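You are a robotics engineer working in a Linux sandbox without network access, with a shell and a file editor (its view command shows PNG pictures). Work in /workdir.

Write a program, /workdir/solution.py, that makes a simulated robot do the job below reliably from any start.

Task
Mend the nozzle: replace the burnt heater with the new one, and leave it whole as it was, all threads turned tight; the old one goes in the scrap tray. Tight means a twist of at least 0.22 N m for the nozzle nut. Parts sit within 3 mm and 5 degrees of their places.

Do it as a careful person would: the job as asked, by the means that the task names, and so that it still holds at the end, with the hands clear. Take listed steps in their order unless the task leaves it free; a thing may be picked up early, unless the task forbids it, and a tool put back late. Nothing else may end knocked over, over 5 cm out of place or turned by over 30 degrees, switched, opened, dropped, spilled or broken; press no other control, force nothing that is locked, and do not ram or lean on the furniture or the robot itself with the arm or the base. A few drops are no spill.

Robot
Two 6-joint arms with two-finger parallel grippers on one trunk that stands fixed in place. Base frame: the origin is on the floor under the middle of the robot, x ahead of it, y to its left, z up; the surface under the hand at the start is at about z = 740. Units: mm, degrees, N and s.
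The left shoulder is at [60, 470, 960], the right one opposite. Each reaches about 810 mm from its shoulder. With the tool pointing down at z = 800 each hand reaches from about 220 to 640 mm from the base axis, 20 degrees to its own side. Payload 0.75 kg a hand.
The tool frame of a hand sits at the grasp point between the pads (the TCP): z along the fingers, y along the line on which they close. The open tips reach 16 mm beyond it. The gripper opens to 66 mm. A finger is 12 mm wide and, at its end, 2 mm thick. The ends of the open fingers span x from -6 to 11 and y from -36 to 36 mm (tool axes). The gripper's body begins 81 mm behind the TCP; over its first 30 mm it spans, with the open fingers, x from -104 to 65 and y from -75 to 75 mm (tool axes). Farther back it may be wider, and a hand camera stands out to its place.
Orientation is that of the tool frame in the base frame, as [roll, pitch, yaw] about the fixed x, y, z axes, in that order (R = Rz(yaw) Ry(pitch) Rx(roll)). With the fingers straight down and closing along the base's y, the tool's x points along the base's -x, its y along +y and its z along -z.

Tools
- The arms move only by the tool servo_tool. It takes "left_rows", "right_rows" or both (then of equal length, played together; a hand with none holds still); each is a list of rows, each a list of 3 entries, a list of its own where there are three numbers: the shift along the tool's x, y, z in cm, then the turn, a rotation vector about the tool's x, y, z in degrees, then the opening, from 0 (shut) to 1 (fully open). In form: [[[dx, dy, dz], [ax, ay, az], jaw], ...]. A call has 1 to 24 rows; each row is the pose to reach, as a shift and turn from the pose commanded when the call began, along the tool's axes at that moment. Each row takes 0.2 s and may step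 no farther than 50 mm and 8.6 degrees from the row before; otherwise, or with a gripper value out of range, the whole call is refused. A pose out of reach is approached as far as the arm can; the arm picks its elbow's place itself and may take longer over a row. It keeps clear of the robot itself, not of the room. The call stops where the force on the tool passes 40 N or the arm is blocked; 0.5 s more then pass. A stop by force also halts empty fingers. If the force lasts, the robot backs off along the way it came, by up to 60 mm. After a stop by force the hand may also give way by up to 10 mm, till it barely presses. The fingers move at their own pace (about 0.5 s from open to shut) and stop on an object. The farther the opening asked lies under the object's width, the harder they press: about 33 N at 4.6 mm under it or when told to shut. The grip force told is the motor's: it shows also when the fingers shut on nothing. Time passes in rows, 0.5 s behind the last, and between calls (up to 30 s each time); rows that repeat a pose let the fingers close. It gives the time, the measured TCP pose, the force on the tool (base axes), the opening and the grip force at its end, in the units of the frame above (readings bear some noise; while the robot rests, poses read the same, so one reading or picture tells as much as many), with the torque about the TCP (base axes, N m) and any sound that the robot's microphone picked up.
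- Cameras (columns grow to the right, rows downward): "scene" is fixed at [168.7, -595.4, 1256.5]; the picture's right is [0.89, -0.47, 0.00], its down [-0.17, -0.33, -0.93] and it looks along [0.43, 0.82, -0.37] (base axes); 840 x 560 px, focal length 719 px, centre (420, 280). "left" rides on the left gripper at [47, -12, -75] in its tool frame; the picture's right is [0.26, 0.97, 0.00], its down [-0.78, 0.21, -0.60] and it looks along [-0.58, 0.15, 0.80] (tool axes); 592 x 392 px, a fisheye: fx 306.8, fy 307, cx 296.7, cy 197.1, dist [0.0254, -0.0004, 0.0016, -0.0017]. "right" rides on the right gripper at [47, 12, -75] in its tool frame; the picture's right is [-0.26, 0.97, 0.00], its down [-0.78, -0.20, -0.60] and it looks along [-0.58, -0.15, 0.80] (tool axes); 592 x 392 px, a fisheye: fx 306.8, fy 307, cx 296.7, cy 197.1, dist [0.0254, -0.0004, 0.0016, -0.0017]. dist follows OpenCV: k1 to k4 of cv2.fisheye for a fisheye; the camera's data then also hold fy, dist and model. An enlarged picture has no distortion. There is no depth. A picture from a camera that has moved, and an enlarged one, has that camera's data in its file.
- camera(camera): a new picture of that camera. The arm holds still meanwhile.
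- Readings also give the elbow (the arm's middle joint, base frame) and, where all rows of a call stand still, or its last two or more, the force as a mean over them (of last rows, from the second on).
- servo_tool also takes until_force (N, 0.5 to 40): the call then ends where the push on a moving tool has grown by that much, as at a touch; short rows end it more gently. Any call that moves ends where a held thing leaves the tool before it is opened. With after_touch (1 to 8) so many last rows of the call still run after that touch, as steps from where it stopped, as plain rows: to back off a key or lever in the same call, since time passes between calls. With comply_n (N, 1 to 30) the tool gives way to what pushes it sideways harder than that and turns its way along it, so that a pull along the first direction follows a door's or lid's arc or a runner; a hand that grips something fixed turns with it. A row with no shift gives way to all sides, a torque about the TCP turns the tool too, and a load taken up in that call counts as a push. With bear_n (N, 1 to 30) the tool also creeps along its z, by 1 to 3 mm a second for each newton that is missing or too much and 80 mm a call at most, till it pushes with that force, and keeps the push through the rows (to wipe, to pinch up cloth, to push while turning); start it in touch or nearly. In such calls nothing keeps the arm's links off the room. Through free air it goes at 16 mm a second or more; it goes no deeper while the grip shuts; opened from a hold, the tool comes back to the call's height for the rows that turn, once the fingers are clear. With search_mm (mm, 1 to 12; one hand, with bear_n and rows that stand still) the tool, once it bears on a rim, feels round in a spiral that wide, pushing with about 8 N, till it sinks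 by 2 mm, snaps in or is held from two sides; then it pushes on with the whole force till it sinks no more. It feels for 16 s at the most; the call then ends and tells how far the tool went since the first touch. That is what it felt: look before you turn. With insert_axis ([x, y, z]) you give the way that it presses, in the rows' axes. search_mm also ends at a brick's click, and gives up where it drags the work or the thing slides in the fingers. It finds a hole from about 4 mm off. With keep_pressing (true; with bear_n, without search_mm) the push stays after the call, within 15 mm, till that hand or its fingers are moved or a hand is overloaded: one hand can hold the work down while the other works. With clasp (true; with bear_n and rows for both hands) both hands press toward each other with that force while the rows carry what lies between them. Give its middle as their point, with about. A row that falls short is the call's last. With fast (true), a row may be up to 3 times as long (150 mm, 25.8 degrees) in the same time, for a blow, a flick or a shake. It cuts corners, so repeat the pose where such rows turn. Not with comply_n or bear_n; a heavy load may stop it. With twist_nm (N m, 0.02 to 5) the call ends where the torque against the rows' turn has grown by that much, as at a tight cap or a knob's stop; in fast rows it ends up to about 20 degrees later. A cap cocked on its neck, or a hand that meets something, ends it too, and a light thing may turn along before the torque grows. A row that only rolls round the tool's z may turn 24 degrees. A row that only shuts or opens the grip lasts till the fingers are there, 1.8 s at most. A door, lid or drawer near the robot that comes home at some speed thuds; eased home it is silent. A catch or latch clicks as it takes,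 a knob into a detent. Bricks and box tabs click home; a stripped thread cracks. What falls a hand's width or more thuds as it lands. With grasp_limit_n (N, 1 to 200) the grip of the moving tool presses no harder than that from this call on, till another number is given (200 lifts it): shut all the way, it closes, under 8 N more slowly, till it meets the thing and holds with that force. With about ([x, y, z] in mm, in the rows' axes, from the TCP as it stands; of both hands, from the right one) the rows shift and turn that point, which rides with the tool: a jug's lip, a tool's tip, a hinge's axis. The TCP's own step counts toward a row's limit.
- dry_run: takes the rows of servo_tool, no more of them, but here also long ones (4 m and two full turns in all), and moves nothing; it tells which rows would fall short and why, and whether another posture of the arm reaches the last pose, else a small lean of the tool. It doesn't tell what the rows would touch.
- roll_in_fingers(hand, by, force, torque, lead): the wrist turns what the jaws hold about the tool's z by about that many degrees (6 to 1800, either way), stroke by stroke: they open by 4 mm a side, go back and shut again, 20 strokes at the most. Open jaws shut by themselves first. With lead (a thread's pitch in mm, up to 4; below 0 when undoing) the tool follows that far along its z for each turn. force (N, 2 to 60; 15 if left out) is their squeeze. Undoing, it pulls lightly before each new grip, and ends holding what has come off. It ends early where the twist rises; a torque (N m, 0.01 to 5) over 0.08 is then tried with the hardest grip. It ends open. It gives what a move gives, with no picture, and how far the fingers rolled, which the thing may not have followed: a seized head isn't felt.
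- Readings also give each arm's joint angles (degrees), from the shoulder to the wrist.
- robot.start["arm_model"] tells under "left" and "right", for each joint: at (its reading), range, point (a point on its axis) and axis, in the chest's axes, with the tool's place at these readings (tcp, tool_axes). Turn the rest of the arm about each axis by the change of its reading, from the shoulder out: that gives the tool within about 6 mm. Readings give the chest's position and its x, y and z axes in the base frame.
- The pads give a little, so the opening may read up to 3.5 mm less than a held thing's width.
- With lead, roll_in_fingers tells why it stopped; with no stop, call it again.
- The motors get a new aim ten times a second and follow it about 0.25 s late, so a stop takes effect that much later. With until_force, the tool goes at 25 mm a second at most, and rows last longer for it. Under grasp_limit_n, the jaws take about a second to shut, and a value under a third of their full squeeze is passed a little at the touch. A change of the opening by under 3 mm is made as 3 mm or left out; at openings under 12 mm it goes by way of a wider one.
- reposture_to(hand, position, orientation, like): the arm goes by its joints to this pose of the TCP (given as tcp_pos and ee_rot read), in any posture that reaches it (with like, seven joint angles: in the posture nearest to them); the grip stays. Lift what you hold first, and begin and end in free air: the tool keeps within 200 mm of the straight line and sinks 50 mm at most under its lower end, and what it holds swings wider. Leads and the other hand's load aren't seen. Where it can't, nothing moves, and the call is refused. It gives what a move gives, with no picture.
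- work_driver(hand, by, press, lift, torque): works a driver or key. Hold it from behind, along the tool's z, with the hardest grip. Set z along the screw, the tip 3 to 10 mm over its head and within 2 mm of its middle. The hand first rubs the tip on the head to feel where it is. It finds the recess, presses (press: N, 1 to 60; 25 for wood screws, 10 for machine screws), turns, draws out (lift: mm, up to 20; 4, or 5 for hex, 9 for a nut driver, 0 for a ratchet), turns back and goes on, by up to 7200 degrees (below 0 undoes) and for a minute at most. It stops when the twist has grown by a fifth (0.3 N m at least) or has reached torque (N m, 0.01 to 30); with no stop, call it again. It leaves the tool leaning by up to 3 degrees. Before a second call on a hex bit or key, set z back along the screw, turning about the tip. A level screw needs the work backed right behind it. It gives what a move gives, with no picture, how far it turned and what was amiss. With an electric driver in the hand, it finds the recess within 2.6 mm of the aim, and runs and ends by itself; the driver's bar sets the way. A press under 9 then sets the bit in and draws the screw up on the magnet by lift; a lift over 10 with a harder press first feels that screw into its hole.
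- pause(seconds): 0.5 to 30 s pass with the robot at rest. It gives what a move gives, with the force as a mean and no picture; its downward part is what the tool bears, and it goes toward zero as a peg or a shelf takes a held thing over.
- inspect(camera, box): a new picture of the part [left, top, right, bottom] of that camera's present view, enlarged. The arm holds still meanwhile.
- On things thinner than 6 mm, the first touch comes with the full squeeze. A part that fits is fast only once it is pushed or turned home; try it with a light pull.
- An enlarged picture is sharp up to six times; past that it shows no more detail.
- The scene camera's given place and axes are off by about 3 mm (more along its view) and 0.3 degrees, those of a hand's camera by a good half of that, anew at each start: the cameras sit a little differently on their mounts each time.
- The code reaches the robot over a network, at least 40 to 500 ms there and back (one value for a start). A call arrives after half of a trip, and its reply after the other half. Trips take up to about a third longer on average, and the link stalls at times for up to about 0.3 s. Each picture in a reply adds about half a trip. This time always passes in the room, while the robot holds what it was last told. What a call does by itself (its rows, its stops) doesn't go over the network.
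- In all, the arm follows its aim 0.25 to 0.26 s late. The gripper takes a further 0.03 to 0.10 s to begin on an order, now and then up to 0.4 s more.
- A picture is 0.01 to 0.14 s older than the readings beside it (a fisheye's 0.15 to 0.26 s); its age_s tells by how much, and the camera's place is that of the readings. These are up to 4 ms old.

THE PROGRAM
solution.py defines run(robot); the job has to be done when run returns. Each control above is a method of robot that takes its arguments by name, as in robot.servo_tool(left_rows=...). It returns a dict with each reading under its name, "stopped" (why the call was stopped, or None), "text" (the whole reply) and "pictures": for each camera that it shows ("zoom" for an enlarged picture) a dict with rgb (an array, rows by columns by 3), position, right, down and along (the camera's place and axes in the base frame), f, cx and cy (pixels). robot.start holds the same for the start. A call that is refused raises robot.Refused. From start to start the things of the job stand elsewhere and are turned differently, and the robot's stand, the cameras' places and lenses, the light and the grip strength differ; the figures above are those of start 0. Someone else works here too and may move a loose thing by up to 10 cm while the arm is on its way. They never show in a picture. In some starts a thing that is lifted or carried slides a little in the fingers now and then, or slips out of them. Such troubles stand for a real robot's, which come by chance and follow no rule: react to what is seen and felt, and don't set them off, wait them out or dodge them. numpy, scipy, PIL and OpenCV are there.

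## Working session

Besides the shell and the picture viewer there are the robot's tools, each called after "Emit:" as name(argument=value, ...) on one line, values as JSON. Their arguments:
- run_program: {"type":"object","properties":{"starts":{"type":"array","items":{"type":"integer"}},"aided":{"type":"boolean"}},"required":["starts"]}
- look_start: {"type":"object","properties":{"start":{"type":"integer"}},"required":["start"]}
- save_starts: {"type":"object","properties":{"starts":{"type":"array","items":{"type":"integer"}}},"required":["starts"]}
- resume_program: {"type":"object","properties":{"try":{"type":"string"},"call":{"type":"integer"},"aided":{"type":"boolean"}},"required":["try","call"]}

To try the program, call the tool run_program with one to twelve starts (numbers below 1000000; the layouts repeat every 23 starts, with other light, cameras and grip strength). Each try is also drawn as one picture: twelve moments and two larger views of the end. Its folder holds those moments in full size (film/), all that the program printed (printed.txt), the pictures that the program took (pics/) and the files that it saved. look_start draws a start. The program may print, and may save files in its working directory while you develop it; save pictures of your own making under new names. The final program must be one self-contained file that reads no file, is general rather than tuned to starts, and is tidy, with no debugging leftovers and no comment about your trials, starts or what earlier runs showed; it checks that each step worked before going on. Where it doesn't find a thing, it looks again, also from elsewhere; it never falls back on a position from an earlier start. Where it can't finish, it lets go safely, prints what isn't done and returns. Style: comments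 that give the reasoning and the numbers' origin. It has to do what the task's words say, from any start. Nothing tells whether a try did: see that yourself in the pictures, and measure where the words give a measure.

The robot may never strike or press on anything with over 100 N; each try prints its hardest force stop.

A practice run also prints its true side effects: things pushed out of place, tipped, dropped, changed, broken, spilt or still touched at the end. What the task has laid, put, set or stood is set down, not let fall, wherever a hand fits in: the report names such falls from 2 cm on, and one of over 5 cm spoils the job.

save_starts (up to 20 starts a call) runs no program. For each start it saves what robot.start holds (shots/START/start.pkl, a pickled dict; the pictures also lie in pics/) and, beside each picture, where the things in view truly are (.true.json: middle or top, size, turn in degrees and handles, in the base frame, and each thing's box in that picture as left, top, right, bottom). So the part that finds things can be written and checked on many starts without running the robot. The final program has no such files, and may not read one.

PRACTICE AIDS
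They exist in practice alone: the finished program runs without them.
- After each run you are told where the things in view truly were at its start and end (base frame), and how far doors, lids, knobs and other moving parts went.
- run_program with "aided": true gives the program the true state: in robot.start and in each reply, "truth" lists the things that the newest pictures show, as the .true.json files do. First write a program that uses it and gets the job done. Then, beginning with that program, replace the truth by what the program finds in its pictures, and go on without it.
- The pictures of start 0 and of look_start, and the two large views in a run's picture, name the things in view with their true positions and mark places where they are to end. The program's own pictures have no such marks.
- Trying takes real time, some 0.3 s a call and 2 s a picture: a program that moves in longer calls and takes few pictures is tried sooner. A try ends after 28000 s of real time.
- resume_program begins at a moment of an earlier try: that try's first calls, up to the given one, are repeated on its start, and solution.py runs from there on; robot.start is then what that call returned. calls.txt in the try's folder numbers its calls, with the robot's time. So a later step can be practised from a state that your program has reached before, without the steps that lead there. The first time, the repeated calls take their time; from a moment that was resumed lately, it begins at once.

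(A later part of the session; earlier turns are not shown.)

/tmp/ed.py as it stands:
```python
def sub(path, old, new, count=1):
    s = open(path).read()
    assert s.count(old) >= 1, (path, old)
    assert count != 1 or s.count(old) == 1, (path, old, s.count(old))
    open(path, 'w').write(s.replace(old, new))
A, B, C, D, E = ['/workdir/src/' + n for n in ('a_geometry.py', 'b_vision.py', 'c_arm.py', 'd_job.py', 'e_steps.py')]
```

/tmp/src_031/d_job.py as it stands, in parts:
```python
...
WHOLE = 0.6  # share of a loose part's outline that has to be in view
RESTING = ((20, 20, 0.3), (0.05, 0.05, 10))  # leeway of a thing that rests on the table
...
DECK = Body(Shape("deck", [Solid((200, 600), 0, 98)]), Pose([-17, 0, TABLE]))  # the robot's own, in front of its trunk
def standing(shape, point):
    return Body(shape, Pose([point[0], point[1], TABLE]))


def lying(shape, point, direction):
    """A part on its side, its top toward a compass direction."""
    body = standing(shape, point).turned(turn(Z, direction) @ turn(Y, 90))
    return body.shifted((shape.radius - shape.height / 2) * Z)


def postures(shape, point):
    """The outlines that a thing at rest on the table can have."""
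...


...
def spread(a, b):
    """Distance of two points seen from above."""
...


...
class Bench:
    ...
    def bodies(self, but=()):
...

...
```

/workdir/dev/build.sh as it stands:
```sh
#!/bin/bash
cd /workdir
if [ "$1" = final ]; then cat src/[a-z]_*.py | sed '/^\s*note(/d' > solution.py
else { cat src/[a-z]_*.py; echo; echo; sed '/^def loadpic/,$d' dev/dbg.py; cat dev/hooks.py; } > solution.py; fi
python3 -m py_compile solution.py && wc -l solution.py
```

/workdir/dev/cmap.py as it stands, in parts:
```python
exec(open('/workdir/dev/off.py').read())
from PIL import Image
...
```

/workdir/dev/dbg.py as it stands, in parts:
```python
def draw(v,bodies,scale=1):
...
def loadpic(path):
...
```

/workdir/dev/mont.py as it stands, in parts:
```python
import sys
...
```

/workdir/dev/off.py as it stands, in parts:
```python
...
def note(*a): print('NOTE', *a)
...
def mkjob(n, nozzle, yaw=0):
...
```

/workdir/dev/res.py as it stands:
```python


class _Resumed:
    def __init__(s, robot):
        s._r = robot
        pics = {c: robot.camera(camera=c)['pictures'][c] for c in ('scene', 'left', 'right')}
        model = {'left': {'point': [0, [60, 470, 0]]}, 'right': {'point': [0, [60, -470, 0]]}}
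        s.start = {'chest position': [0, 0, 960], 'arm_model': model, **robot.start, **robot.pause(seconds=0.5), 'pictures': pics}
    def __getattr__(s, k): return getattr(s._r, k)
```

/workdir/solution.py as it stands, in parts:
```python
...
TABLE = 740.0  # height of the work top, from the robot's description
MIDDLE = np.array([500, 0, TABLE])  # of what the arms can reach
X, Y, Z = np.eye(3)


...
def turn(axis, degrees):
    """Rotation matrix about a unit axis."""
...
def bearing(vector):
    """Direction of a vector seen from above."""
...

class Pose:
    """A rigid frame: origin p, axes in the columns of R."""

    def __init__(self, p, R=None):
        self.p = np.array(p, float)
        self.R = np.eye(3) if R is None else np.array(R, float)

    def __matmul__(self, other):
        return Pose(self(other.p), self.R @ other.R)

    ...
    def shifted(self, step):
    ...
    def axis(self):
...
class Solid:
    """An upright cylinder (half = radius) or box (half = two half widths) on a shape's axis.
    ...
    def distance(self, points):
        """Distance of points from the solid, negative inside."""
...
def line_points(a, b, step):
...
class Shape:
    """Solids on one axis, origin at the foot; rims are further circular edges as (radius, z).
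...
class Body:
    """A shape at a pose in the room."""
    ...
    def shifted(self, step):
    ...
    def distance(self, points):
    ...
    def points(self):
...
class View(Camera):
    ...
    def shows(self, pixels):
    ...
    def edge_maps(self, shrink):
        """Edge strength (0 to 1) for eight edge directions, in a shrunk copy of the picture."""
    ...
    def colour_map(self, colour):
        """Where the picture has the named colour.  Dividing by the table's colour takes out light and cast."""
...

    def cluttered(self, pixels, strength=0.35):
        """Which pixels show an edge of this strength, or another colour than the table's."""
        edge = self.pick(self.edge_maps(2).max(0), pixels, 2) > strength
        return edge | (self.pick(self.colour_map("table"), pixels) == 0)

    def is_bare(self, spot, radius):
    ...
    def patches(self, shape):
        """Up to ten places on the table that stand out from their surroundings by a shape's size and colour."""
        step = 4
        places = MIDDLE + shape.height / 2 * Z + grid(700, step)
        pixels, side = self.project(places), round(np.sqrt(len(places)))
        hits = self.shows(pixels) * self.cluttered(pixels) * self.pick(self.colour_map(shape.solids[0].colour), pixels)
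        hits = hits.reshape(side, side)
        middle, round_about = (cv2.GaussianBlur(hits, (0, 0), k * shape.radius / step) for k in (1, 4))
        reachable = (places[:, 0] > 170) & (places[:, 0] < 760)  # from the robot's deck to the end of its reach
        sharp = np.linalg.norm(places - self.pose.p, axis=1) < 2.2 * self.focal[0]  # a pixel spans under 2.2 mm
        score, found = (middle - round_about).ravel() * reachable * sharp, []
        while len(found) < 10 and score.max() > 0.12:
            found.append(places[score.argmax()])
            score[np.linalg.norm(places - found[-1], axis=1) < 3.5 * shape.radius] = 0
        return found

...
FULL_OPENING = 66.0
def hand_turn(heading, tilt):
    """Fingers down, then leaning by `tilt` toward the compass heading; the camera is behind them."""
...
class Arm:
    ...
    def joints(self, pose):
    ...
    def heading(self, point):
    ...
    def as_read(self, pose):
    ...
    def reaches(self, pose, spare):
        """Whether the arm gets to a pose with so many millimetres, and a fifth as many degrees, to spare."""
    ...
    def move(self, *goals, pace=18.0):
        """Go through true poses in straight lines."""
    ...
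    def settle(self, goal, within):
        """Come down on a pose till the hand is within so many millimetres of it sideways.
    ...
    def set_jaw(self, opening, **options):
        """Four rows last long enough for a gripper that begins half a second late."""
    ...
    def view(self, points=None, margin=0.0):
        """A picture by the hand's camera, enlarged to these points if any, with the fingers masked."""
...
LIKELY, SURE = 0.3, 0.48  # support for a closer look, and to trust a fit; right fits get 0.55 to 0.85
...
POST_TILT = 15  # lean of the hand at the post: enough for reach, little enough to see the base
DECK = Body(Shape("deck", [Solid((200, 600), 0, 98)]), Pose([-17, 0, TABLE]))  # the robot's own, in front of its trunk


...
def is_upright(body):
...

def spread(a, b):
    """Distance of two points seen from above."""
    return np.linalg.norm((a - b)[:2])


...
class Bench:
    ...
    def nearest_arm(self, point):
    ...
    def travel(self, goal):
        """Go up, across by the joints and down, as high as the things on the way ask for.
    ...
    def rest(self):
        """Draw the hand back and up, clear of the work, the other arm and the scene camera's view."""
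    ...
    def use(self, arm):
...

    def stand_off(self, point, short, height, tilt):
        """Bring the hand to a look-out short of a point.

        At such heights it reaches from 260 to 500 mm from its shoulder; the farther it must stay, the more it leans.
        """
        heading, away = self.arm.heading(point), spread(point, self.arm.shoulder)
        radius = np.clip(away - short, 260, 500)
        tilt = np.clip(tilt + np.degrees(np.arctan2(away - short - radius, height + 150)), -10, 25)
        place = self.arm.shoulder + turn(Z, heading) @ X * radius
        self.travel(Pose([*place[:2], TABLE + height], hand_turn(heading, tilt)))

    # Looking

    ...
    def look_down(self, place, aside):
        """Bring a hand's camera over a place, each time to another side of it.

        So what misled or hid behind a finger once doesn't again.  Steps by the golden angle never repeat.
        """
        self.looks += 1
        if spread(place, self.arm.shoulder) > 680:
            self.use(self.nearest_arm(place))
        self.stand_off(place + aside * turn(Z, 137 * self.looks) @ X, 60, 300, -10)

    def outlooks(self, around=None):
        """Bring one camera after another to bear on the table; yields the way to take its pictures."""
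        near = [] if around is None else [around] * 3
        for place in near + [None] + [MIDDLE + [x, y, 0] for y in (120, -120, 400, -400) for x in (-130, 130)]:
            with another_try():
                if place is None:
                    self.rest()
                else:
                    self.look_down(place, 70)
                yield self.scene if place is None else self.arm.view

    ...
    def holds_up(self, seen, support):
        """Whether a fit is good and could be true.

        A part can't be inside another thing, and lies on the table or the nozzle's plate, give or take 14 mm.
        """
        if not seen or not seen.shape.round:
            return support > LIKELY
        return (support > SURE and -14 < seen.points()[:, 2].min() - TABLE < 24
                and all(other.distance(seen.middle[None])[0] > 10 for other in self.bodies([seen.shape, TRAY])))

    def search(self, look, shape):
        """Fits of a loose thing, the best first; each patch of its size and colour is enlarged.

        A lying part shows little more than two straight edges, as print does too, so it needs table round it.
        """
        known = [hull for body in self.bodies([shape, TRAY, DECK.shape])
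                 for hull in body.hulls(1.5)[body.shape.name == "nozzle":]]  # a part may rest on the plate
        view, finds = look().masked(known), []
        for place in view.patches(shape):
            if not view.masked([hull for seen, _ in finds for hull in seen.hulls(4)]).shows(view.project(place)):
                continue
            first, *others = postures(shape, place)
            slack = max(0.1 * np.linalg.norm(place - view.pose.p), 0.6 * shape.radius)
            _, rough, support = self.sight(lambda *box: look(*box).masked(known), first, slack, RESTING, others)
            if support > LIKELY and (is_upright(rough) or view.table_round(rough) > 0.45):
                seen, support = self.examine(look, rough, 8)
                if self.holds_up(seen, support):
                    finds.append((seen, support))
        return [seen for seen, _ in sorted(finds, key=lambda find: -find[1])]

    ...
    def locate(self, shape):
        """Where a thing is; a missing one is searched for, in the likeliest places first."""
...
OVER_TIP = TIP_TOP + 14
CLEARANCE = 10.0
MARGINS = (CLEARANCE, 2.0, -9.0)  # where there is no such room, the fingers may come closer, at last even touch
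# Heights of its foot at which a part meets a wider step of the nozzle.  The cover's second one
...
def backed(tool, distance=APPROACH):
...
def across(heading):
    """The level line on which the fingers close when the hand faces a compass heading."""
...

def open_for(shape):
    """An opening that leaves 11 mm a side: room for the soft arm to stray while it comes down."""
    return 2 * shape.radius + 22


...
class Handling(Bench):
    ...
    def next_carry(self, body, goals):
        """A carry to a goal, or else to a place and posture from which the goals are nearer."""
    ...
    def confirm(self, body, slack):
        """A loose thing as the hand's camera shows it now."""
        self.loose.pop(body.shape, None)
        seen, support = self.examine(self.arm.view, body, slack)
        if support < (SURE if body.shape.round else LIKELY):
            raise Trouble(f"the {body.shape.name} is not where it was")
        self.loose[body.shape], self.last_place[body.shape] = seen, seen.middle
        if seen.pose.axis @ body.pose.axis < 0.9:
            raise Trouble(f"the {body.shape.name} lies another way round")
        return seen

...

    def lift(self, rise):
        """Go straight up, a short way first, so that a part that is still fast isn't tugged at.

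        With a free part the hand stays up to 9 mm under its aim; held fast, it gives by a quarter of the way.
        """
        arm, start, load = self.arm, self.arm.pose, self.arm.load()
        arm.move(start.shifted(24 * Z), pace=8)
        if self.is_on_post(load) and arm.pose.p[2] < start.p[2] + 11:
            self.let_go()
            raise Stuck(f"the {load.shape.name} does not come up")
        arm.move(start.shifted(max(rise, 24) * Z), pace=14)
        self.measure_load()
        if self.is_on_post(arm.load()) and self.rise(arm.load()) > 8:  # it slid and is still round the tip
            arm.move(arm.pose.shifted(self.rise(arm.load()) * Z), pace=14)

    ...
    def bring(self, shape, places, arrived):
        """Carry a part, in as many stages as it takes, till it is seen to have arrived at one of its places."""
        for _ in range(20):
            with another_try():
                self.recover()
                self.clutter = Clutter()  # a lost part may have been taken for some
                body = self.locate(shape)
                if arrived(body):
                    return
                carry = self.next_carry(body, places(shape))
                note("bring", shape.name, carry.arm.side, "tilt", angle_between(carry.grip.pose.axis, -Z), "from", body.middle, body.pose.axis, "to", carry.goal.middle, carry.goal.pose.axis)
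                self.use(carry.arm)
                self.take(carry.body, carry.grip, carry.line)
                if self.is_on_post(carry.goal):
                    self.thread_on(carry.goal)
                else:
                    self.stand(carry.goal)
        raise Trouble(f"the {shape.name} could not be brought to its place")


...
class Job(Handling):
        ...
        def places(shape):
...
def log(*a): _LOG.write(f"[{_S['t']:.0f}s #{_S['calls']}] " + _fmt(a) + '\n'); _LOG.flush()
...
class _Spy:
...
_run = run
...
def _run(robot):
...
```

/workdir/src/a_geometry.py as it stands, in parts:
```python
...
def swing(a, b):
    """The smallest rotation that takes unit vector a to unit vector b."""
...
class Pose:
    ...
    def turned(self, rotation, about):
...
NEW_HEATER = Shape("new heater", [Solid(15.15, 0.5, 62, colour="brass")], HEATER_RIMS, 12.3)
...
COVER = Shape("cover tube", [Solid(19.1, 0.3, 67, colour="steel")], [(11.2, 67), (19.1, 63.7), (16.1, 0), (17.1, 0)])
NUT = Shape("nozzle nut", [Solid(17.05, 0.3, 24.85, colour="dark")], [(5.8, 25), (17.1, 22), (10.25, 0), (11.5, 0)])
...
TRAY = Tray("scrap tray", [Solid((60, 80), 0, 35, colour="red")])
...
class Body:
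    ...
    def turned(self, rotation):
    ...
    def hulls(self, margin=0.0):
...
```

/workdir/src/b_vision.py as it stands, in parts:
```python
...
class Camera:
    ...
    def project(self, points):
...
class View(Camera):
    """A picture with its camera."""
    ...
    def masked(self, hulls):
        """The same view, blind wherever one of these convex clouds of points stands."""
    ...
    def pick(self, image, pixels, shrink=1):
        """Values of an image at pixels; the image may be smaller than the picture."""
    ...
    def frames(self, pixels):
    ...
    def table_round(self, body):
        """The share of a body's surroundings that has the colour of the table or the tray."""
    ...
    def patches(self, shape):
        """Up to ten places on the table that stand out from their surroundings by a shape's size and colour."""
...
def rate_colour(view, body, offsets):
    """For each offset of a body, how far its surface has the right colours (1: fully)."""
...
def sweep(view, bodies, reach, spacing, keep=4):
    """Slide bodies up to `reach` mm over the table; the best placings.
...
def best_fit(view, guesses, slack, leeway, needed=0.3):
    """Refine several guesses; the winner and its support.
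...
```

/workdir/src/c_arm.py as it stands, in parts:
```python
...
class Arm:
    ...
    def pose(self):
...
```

```bash
cd /workdir; cat > /tmp/t23.py <<'EOF'
exec(open('/workdir/dev/off.py').read())
from PIL import Image
import os
n = 0
for run_, shape, true, lo in (('033_start274', NUT, np.array([202, 122, 757.]), 100), ('033_start280', COVER, np.array([200, -12, 759.]), 230)):
    job = mkjob(0, (490, 200)); job.stack.pop(NUT); job.loose[NEW_HEATER] = standing(NEW_HEATER, (586, 155) if shape is NUT else (616, 153))
    if shape is COVER: job.stack.pop(COVER); job.loose[NUT] = standing(NUT, (295, 234))
    known = [hull for body in job.bodies([shape, TRAY, DECK.shape]) for hull in body.hulls(1.5)[body.shape.name == "nozzle":]]
    files = sorted(glob.glob(f'/workdir/runs/{run_}/pics/*.png'))
    for p in files:
        if int(os.path.basename(p)[:3]) < lo: continue
        v = View(loadpic(p[:-4])); u = v.project(true)
        if not v.frames(u) or (true - v.pose.p) @ v.pose.axis < 0: 
            if 'zoom' not in p: print(p[14:], 'not in frame')
            continue
        if 'zoom' in p:
            first, *others = postures(shape, true)
            guesses = [first] + sweep(v, [first, *others], 30, 4, 6)
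            seen, support = best_fit(v, guesses, 4, RESTING, WHOLE)
            print('   ', p[14:], round(support, 2), seen and (seen.middle, seen.pose.axis, round(v.table_round(seen), 2), rate_colour(v, seen, np.zeros((1, 3)))))
            im = draw(v, [seen]); cv2.putText(im, f'{os.path.basename(p)} {support:.2f}', (4, 18), 0, .6, (255, 255, 0), 2); Image.fromarray(im).save(f'/tmp/z{n:02d}.png'); n += 1
        else:
            found = v.masked(known).patches(shape)
            print(p[14:], 'pixel', u.round(), 'dists', [int(spread(f, true)) for f in found])
EOF
rm -f /tmp/z*.png; python3 /tmp/t23.py; python3 dev/mont.py 4 400 $(ls /tmp/z*.png | head -12)
```

```text
033_start274/pics/109_left.png pixel [155.  28.] dists [28, 349, 34, 606, 410, 135, 298, 454, 94, 354]
    033_start274/pics/110_zoom.png 0.47 (array([224.05, 137.17, 752.12]), array([-0.18,  0.98,  0.01]), np.float64(0.57), array([1.]))
    033_start274/pics/111_zoom.png 0.27 (array([189.53, 127.61, 757.13]), array([-0.01,  1.  ,  0.  ]), np.float64(0.72), array([1.]))
    033_start274/pics/112_zoom.png 0.52 (array([224.43, 137.5 , 753.94]), array([-0.16,  0.99,  0.01]), np.float64(0.48), array([1.]))
033_start274/pics/125_left.png pixel [86. 13.] dists [118, 342, 58, 31, 483, 192, 242, 530, 533, 406]
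    033_start274/pics/129_zoom.png 0.4 (array([222.37, 151.35, 755.27]), array([-0.21,  0.98, -0.  ]), np.float64(0.27), array([1.]))
    033_start274/pics/131_zoom.png 0.47 (array([221.82, 152.39, 757.05]), array([-0.06,  1.  ,  0.  ]), np.float64(0.54), array([1.]))
    033_start274/pics/132_zoom.png 0.4 (array([223.65, 151.99, 756.91]), array([-0.13,  0.99, -0.  ]), np.float64(0.49), array([1.]))
033_start274/pics/141_left.png pixel [152. 110.] dists [162, 107, 532, 354, 223, 48, 349, 375, 34, 413]
    033_start274/pics/144_zoom.png 0.24 (array([219.39, 149.39, 756.97]), array([-0.99, -0.1 , -0.  ]), np.float64(0.6), array([1.]))
033_start274/pics/159_scene.png pixel [702. 431.] dists [310, 186, 623, 502, 713, 129, 549, 220, 126, 72]
    033_start274/pics/162_zoom.png 0.37 (array([197.66, 107.53, 757.28]), array([-0.21,  0.98,  0.  ]), np.float64(0.03), array([0.88]))
    033_start274/pics/168_zoom.png 0.74 (array([198.14, 116.33, 762.64]), array([-0.2 ,  0.98, -0.  ]), np.float64(0.13), array([1.]))
    033_start274/pics/171_zoom.png 0.73 (array([198.12, 116.18, 762.54]), array([-0.2 ,  0.98, -0.  ]), np.float64(0.12), array([1.]))
033_start274/pics/193_right.png pixel [389. 103.] dists [250, 91, 311, 251, 369, 27, 431, 505, 491, 551]
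    033_start274/pics/196_zoom.png 0.55 (array([195.06, 102.66, 756.65]), array([-0.24,  0.97, -0.  ]), np.float64(0.59), array([1.]))
033_start274/pics/210_left.png not in frame
033_start274/pics/221_left.png not in frame
033_start274/pics/238_right.png not in frame
033_start274/pics/256_left.png not in frame
033_start274/pics/266_left.png not in frame
033_start274/pics/286_right.png not in frame
033_start274/pics/305_right.png not in frame
033_start280/pics/235_right.png not in frame
033_start280/pics/252_right.png pixel [349.   8.] dists [296, 566, 48, 82, 66, 404, 307, 330, 131, 408]
    033_start280/pics/258_zoom.png 0.18 (array([181.42, -11.07, 759.07]), array([0.89, 0.46, 0.  ]), np.float64(0.54), array([1.]))
033_start280/pics/269_right.png not in frame
    033_start280/pics/270_zoom.png 0.52 (array([223.86,  -9.96, 756.44]), array([-0.46,  0.89, -0.  ]), np.float64(0.15), array([1.]))
033_start280/pics/284_scene.png pixel [772. 473.] dists [148, 256, 80, 621, 766, 328, 361, 646, 555, 258]
    033_start280/pics/285_zoom.png 0.18 (array([223.63,  -9.56, 759.1 ]), array([-0.24,  0.97, -0.  ]), np.float64(0.41), array([1.]))
    033_start280/pics/288_zoom.png 0.18 (array([224.55, -13.3 , 759.11]), array([-0.24,  0.97,  0.  ]), np.float64(0.42), array([1.]))
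    033_start280/pics/299_zoom.png 0.19 (array([220.36,   3.32, 759.15]), array([-0.24,  0.97, -0.  ]), np.float64(0.42), array([1.]))
033_start280/pics/302_right.png not in frame
033_start280/pics/321_left.png not in frame
    033_start280/pics/326_zoom.png 0.63 (array([218.16, -26.82, 756.95]), array([-0.49,  0.87, -0.  ]), np.float64(0.07), array([1.]))
033_start280/pics/336_left.png not in frame
    033_start280/pics/346_zoom.png 0.75 (array([208.63, -26.88, 758.9 ]), array([-0.49,  0.87,  0.  ]), np.float64(0.2), array([1.]))
033_start280/pics/356_right.png not in frame
    033_start280/pics/357_zoom.png 0.43 (array([229.56, -24.62, 759.03]), array([-0.45,  0.89, -0.  ]), np.float64(0.07), array([1.]))
033_start280/pics/373_left.png pixel [17. 38.] dists [316, 405, 619, 161, 807, 58, 701, 662, 372, 100]
    033_start280/pics/375_zoom.png 0.47 (array([228.43,  -5.17, 760.09]), array([-0.5 ,  0.86, -0.01]), np.float64(0.2), array([1.]))
    033_start280/pics/377_zoom.png 0.47 (array([228.71,  -5.69, 758.85]), array([-0.52,  0.85, -0.  ]), np.float64(0.2), array([1.]))
    033_start280/pics/381_zoom.png 0.45 (array([228.89,  -5.4 , 759.05]), array([-0.52,  0.85, -0.  ]), np.float64(0.26), array([1.]))
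033_start280/pics/387_left.png not in frame
033_start280/pics/407_right.png not in frame
    033_start280/pics/408_zoom.png 0.34 (array([226.34, -48.45, 759.08]), array([1.  , 0.02, 0.  ]), np.float64(0.25), array([1.]))
    033_start280/pics/409_zoom.png 0.32 (array([226.49, -48.53, 759.06]), array([ 1.  , -0.07,  0.  ]), np.float64(0.27), array([1.]))
    033_start280/pics/412_zoom.png 0.31 (array([226.75, -48.09, 760.6 ]), array([0.98, 0.19, 0.  ]), np.float64(0.28), array([1.]))
033_start280/pics/423_right.png not in frame
```

View /tmp/m.png

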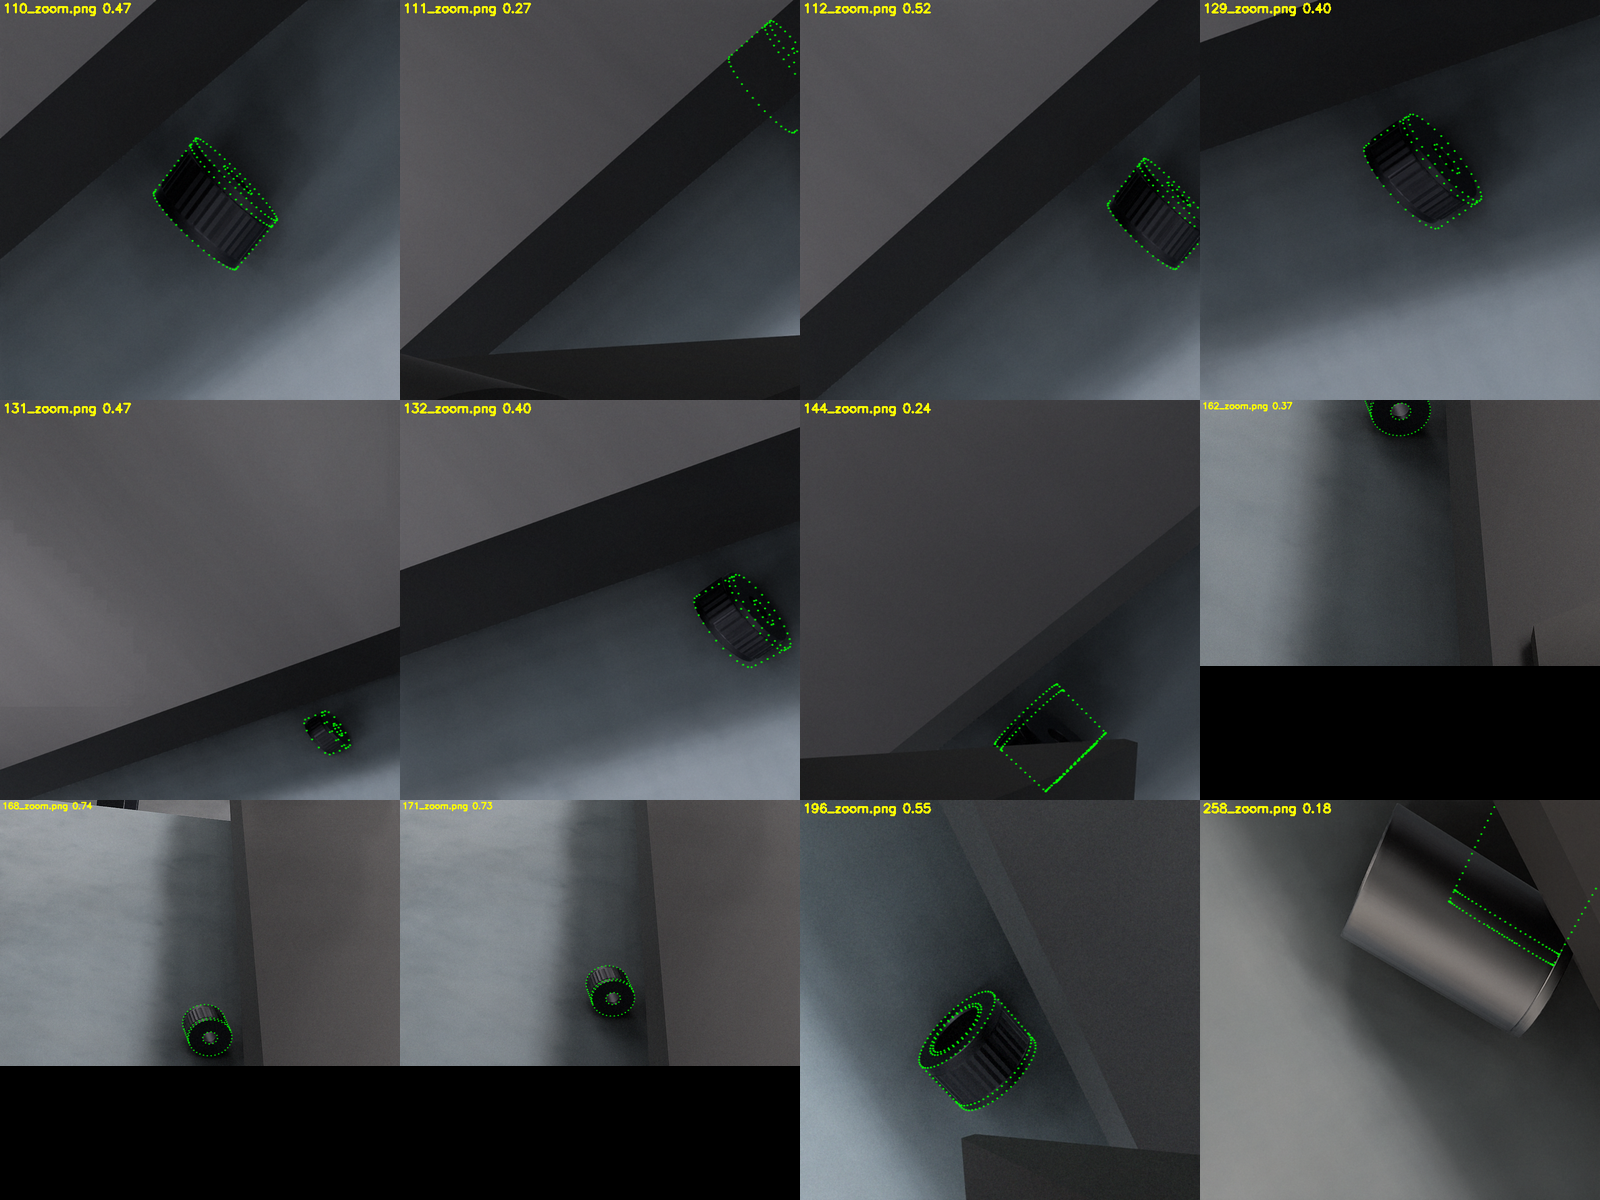

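```bash
cd /workdir; cat > /tmp/t24.py <<'EOF'
exec(open('/workdir/dev/off.py').read())
from PIL import Image
true = np.array([202, 122, 757.05]); n = 0
for name, at in (('110', (224, 137)), ('132', (223, 152)), ('168', (198, 116)), ('196', (195, 103))):
    v = View(loadpic(f'/workdir/runs/033_start274/pics/{name}_zoom'))
    g = lying(NUT, at, 101)
    seen, s = best_fit(v, [g] + sweep(v, [g], 10, 2), 2, ((20, 20, 0.2), (0.3, 0.3, 10)), WHOLE)
    # turn the camera about its place so that the nut is at its true place
    a, b = seen.middle - v.pose.p, true - v.pose.p
    v.pose = v.pose.turned(swing(a / np.linalg.norm(a), b / np.linalg.norm(b)), v.pose.p)
    # brightness profile along x on the table plane, averaged over y
    xs = np.arange(110, 215, 0.5); prof = []
    for x in xs:
        px = v.project(np.array([[x, y, 757.] for y in (95, 100, 145, 150)])); ok = v.frames(px)
        prof.append(v.pick(v.log, px[ok]).mean() if ok.any() else np.nan)
    d = np.abs(np.gradient(np.array(prof))); d = np.nan_to_num(d)
    peaks = [(xs[i], round(d[i], 3)) for i in range(1, len(d) - 1) if d[i] > d[i-1] and d[i] >= d[i+1] and d[i] > 0.02]
    print(name, round(s, 2), 'cam', v.pose.p, 'dist', np.linalg.norm(a), np.linalg.norm(b), 'slope', round((v.pose.p[0] - 175) / (v.pose.p[2] - 757), 3), peaks)
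EOF
python3 /tmp/t24.py
```

```text
110 0.41 cam [ 292.3  212.2 1118.7] dist 375.51997187260366 383.5112156117472 slope 0.324 [(np.float64(145.5), np.float64(0.354)), (np.float64(172.0), np.float64(0.081))]
132 0.4 cam [ 317.9  313.3 1121.7] dist 410.5790935754086 427.7827982750125 slope 0.392 [(np.float64(138.5), np.float32(0.384)), (np.float64(171.0), np.float32(0.06)), (np.float64(172.5), np.float32(0.023)), (np.float64(210.5), np.float32(0.021))]
168 0.74 cam [ 264.   974.  1247.3] dist 989.2104537642517 984.9330243727235 slope 0.182 [(np.float64(160.0), np.float32(0.173)), (np.float64(174.5), np.float32(0.047)), (np.float64(182.0), np.float32(0.025)), (np.float64(184.5), np.float32(0.021)), (np.float64(187.0), np.float32(0.127)), (np.float64(188.0), np.float32(0.078)), (np.float64(190.5), np.float32(0.029)), (np.float64(191.5), np.float32(0.049)), (np.float64(193.5), np.float32(0.099)), (np.float64(195.0), np.float32(0.057)), (np.float64(198.0), np.float32(0.067)), (np.float64(199.0), np.float32(0.029)), (np.float64(200.0), np.float32(0.053)), (np.float64(201.0), np.float32(0.038)), (np.float64(202.5), np.float32(0.083)), (np.float64(204.0), np.float32(0.049)), (np.float64(207.0), np.float32(0.046)), (np.float64(209.0), np.float32(0.054)), (np.float64(210.5), np.float32(0.055)), (np.float64(212.5), np.float32(0.108)), (np.float64(214.0), np.float32(0.099))]
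196 0.55 cam [ 223.5  -49.7 1108.9] dist 384.63425610831337 392.0989192793065 slope 0.138 [(np.float64(165.5), np.float64(0.021)), (np.float64(167.0), np.float64(0.024)), (np.float64(174.5), np.float64(0.054)), (np.float64(176.0), np.float64(0.077)), (np.float64(187.0), np.float64(0.02)), (np.float64(190.5), np.float64(0.02)), (np.float64(204.0), np.float64(0.024)), (np.float64(205.5), np.float64(0.024)), (np.float64(208.0), np.float64(0.024)), (np.float64(209.5), np.float64(0.023))]
```

```bash
cd /workdir; rm -rf /tmp/src_033; cp -r src /tmp/src_033; python3 - <<'EOF'
exec(open('/tmp/ed.py').read())
sub(A, '''X, Y, Z = np.eye(3)
''', '''DECK_FRONT = 180.0  # the robot stands on a deck that juts out over the table as far as this
X, Y, Z = np.eye(3)
''')
sub(A, '''class Pose:
    """A rigid''', '''def is_by_deck(points):
    """Within 80 mm of the deck the table lies in its shadow, and the open hand has no room to turn."""
    return points[..., 0] < DECK_FRONT + 80


class Pose:
    """A rigid''')
sub(B, '''    def cluttered(self, pixels, strength=0.35):
        """Which pixels show an edge of this strength, or another colour than the table's."""
        edge = self.pick(self.edge_maps(2).max(0), pixels, 2) > strength
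        return edge | (self.pick(self.colour_map("table"), pixels) == 0)
''', '''    def on_edge(self, pixels, strength=0.35):
        return self.pick(self.edge_maps(2).max(0), pixels, 2) > strength

    def cluttered(self, pixels, strength=0.35):
        """Which pixels show an edge of this strength, or another colour than the table's."""
        return self.on_edge(pixels, strength) | (self.pick(self.colour_map("table"), pixels) == 0)
''')
sub(B, '''        """Up to ten places on the table that stand out from their surroundings by a shape's size and colour."""
''', '''        """Up to ten places on the table that stand out from their surroundings by a shape's size and colour.

        In the deck's shadow everything is dark, so there edges alone count.
        """
''')
sub(B, '''        hits = self.shows(pixels) * self.cluttered(pixels) * self.pick(self.colour_map(shape.solids[0].colour), pixels)
        hits = hits.reshape(side, side)
''', '''        coloured = self.cluttered(pixels) * self.pick(self.colour_map(shape.solids[0].colour), pixels)
        hits = (self.shows(pixels) * np.where(is_by_deck(places), self.on_edge(pixels), coloured)).reshape(side, side)
''')
sub(B, '''(places[:, 0] > 170) & (places[:, 0] < 760)  # from the robot's deck to the end of its reach''',
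       '''(places[:, 0] > DECK_FRONT - 10) & (places[:, 0] < 760)  # the arms get no farther''')
sub(D, '''DECK = Body(Shape("deck", [Solid((200, 600), 0, 98)]), Pose([-17, 0, TABLE]))  # the robot's own, in front of its trunk
''', '''DECK = Body(Shape("deck", [Solid((200, 600), 38, 100)]), Pose([DECK_FRONT - 200, 0, TABLE]))
# Its straight edges would pass for a lying part's, so a search masks it: in pieces, since the fisheye bends
# long lines, and but for an outer 12 mm, by which the camera's place may be off.
DECK_MASK = [Solid((200, 62), 38, 100).hull(-12) + DECK.pose.p + y * Y for y in range(-550, 551, 100)]
''')
sub(D, '''def spread(a, b):''', '''def is_sure(seen, support):
    """Whether a part's fit can be trusted.  In the deck's shadow its lower edges are lost, which costs about 0.1."""
    return seen is not None and support > SURE - 0.1 * is_by_deck(seen.middle)


def spread(a, b):''')
sub(D, '''    def stand_off(self, point, short, height, tilt):
        """Bring the hand to a look-out short of a point.
''', '''    def stand_off(self, point, short, height, tilt, roll=0.0):
        """Bring the hand to a look-out short of a point.
''')
sub(D, '''hand_turn(heading, tilt)))

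    # Looking''', '''hand_turn(heading, tilt) @ turn(Z, roll)))

    # Looking''')
sub(D, '''        self.looks += 1
        if spread(place, self.arm.shoulder) > 680:
            self.use(self.nearest_arm(place))
        self.stand_off(place + aside * turn(Z, 137 * self.looks) @ X, 60, 300, -10)
''', '''        self.looks += 1
        if spread(place, self.arm.shoulder) > 680 or is_by_deck(place):
            self.use(self.nearest_arm(place))
        aim = place + aside * turn(Z, 137 * self.looks) @ X
        if not is_by_deck(place):
            return self.stand_off(aim, 60, 300, -10)
        aim[0] = DECK_FRONT + 80  # the camera looks ahead, so the wrist rolls till it faces the deck
        self.stand_off(aim, 0, 240, 0, np.clip(self.arm.heading(aim) % 360 - 180, -150, 150))
''')
sub(D, '''        near = [] if around is None else [around] * 3
        for place in near + [None] + [MIDDLE + [x, y, 0] for y in (120, -120, 400, -400) for x in (-130, 130)]:
''', '''        near = [] if around is None else [around] * 3
        others = [np.array([x, y, TABLE]) for x in (370, 630, DECK_FRONT) for y in (120, -120, 400, -400)]
        for place in near + [None] + sorted(others, key=lambda other: spread(other, near[0] if near else MIDDLE)):
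''')
sub(D, '''        return (support > SURE and -14 < seen.points()[:, 2].min() - TABLE < 24
''', '''        return (is_sure(seen, support) and -14 < seen.points()[:, 2].min() - TABLE < 24
''')
sub(D, '''        known = [hull for body in self.bodies([shape, TRAY, DECK.shape])
                 for hull in body.hulls(1.5)[body.shape.name == "nozzle":]]  # a part may rest on the plate
''', '''        known = DECK_MASK + [hull for body in self.bodies([shape, TRAY, DECK.shape])  # a part may rest on the plate
                             for hull in body.hulls(1.5)[body.shape.name == "nozzle":]]
''')
sub(D, '''(is_upright(rough) or view.table_round(rough) > 0.45):''', '''(is_upright(rough) or is_by_deck(rough.middle) or view.table_round(rough) > 0.45):''')
sub(E, '''        if support < (SURE if body.shape.round else LIKELY):
''', '''        if not (is_sure(seen, support) if body.shape.round else support > LIKELY):
''')
sub(E, '''    def lift(self, rise):''', '''    def roll_out(self, body):
        """Roll a lying part away from the deck, next to which the robot lets no finger get behind it.

        The shut fingertips come down on its back, bear on it with some 4 N and go outward.
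        """
        def on_back(part):
            out = way_out(part)
            tool = Pose(part.middle - (part.shape.radius + 6) * out + 16 * Z, hand_turn(0, -15))
            tool = tool.shifted(max(0, NEAR_DECK - arm.as_read(tool).p[0]) / out[0] * out)
            flank = line_points(*tool([[-3, 0, 17], [-12, 0, -45]]), 1)[0]
            return tool.shifted(next(z for z in itertools.count() if part.distance(flank + z * Z).min() > 0) * Z)

        self.use(self.nearest_arm(body.middle))
        arm = self.arm
        arm.jaw = 1.0
        self.travel(backed(on_back(body)))
        body = self.confirm(body, 30)
        note("roll out", body.middle, body.pose.axis, on_back(body).p)
        del self.loose[body.shape]
        arm.set_jaw(0)
        try:
            arm.settle(on_back(body).shifted(10 * Z), 1.5)
            arm.move(*(on_back(body).shifted(way * way_out(body) - 5 * Z) for way in (0, 50)), pace=6)
        finally:
            arm.move(backed(arm.pose))
            arm.set_jaw(FULL_OPENING)

    def lift(self, rise):''')
sub(E, '''def open_for(shape):''', '''def way_out(body):
    """The direction in which a lying part rolls away from the deck."""
    return across(bearing(body.pose.axis)) * -np.sign(body.pose.axis[1])


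def open_for(shape):''')
sub(E, '''CLEARANCE = 10.0
''', '''NEAR_DECK = DECK_FRONT + 15  # the robot stops a hand that leans by 15 degrees 2 mm farther in
CLEARANCE = 10.0
''')
sub(E, '''                carry = self.next_carry(body, places(shape))
''', '''                if is_by_deck(body.middle) and abs(body.pose.axis[1]) > 0.55:
                    self.roll_out(body)
                    continue
                carry = self.next_carry(body, places(shape))
''')
EOF
python3 - <<'EOF'
exec(open('/workdir/dev/off.py').read())
for a in (60, 101, -70, -120): print(a, way_out(lying(NUT, (200, 0), a)))
job = mkjob(0, (490, 200))
for y in (0, 120, 400, 470, 550):
    arm = job.arms[0]; t = Pose([195, y, 790], hand_turn(0, -15)); print(y, arm.joints(t), arm.reaches(t, 0), arm.reaches(backed(t), 0), t.axis, t.R[:, 0])
EOF
cat > dev/e19.py <<'EOF'
def _survey(self):
    self.arm = self.arms[0]; self.rest()
    self.base = Pose([490, 200, TABLE])
    for shape in (TRAY, NEW_HEATER):
        self.loose.update({shape: seen for seen in self.search(self.scene, shape)[:1] if is_upright(seen)})
    for shape in LOST: self.stack.pop(shape)
    self.use(self.arm); self.last_place[LOST[-1]] = np.array([370, 200, 900.])
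    if NUT in LOST[:-1]: self.last_place[NUT] = np.array([295, 234, 750.]); self.locate(NUT)
Job.survey = _survey
Job.unscrew = lambda self: None
_steps = Job.steps
Job.steps = lambda self: _steps(self)[:2 + len(LOST)]
def run(robot):
    _run(_Spy(_Resumed(robot))); log('END')
EOF
dev/build.sh; cat dev/res.py dev/e19.py >> solution.py; echo "LOST = [NUT]" >> solution.py
```

```text
60 [ 0.87 -0.5  -0.  ]
101 [ 0.98  0.19 -0.  ]
-70 [0.94 0.34 0.  ]
-120 [ 0.87 -0.5   0.  ]
0 [-68.32  54.4   66.65 -15.34  65.4  -61.12] True True [-0.26  0.   -0.97] [-0.97  0.    0.26]
120 [-61.91  38.25  98.04 -16.82  52.12 -50.56] True True [-0.26  0.   -0.97] [-0.97  0.    0.26]
400 [-20.52  14.25 141.31  -8.32  38.83 -13.38] True True [-0.26  0.   -0.97] [-0.97  0.    0.26]
470 [  0.03  12.66 143.82   0.01  38.52   0.02] True True [-0.26  0.   -0.97] [-0.97  0.    0.26]
550 [ 23.21  14.72 140.55   9.34  38.94  15.21] True True [-0.26  0.   -0.97] [-0.97  0.    0.26]
1999 solution.py
```

Emit:
resume_program(try="033_start274", call=83)

```text
start 274: the program ran to its end; ended at 760 s after 196 calls; force stops 0; side effects: none; picture: runs/035_start274/film.png
truly, at the start (base frame, mm): insulating ring middle [490.0, 200.0, 787.0], turned -90.0 degrees; new heater middle [586.0, 155.0, 771.0], turned -157.0 degrees; cover tube middle [490.0, 200.0, 825.0], turned -90.0 degrees; copper tip middle [490.0, 200.0, 877.0], turned -90.0 degrees; nozzle nut middle [490.0, 200.0, 872.0], turned -90.0 degrees; scrap top [560.0, -40.0, 744.0], turned -90.0 degrees; scrap tray middle [560.0, -40.0, 757.0], turned -90.0 degrees; geared core middle [360.0, 580.0, 780.0], turned -81.0 degrees
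truly, at the end (base frame, mm): insulating ring middle [490.0, 200.0, 787.0], turned -90.0 degrees; new heater middle [586.0, 155.0, 771.0], turned -157.0 degrees; cover tube middle [490.0, 200.0, 825.0], turned -90.0 degrees; copper tip middle [490.0, 200.0, 877.0], turned -90.0 degrees; nozzle nut middle [373.0, 299.0, 753.0], turned -36.0 degrees; scrap top [560.0, -40.0, 744.0], turned -90.0 degrees
Trying again, since the left arm did not get there (left hand out of reach, approached as far as the arm can: row 5 (row 5: the arm would meet the robot's body; short by 7.0 mm and 0.0 degrees)).
Done: the heater is replaced and the nut is tight.
```

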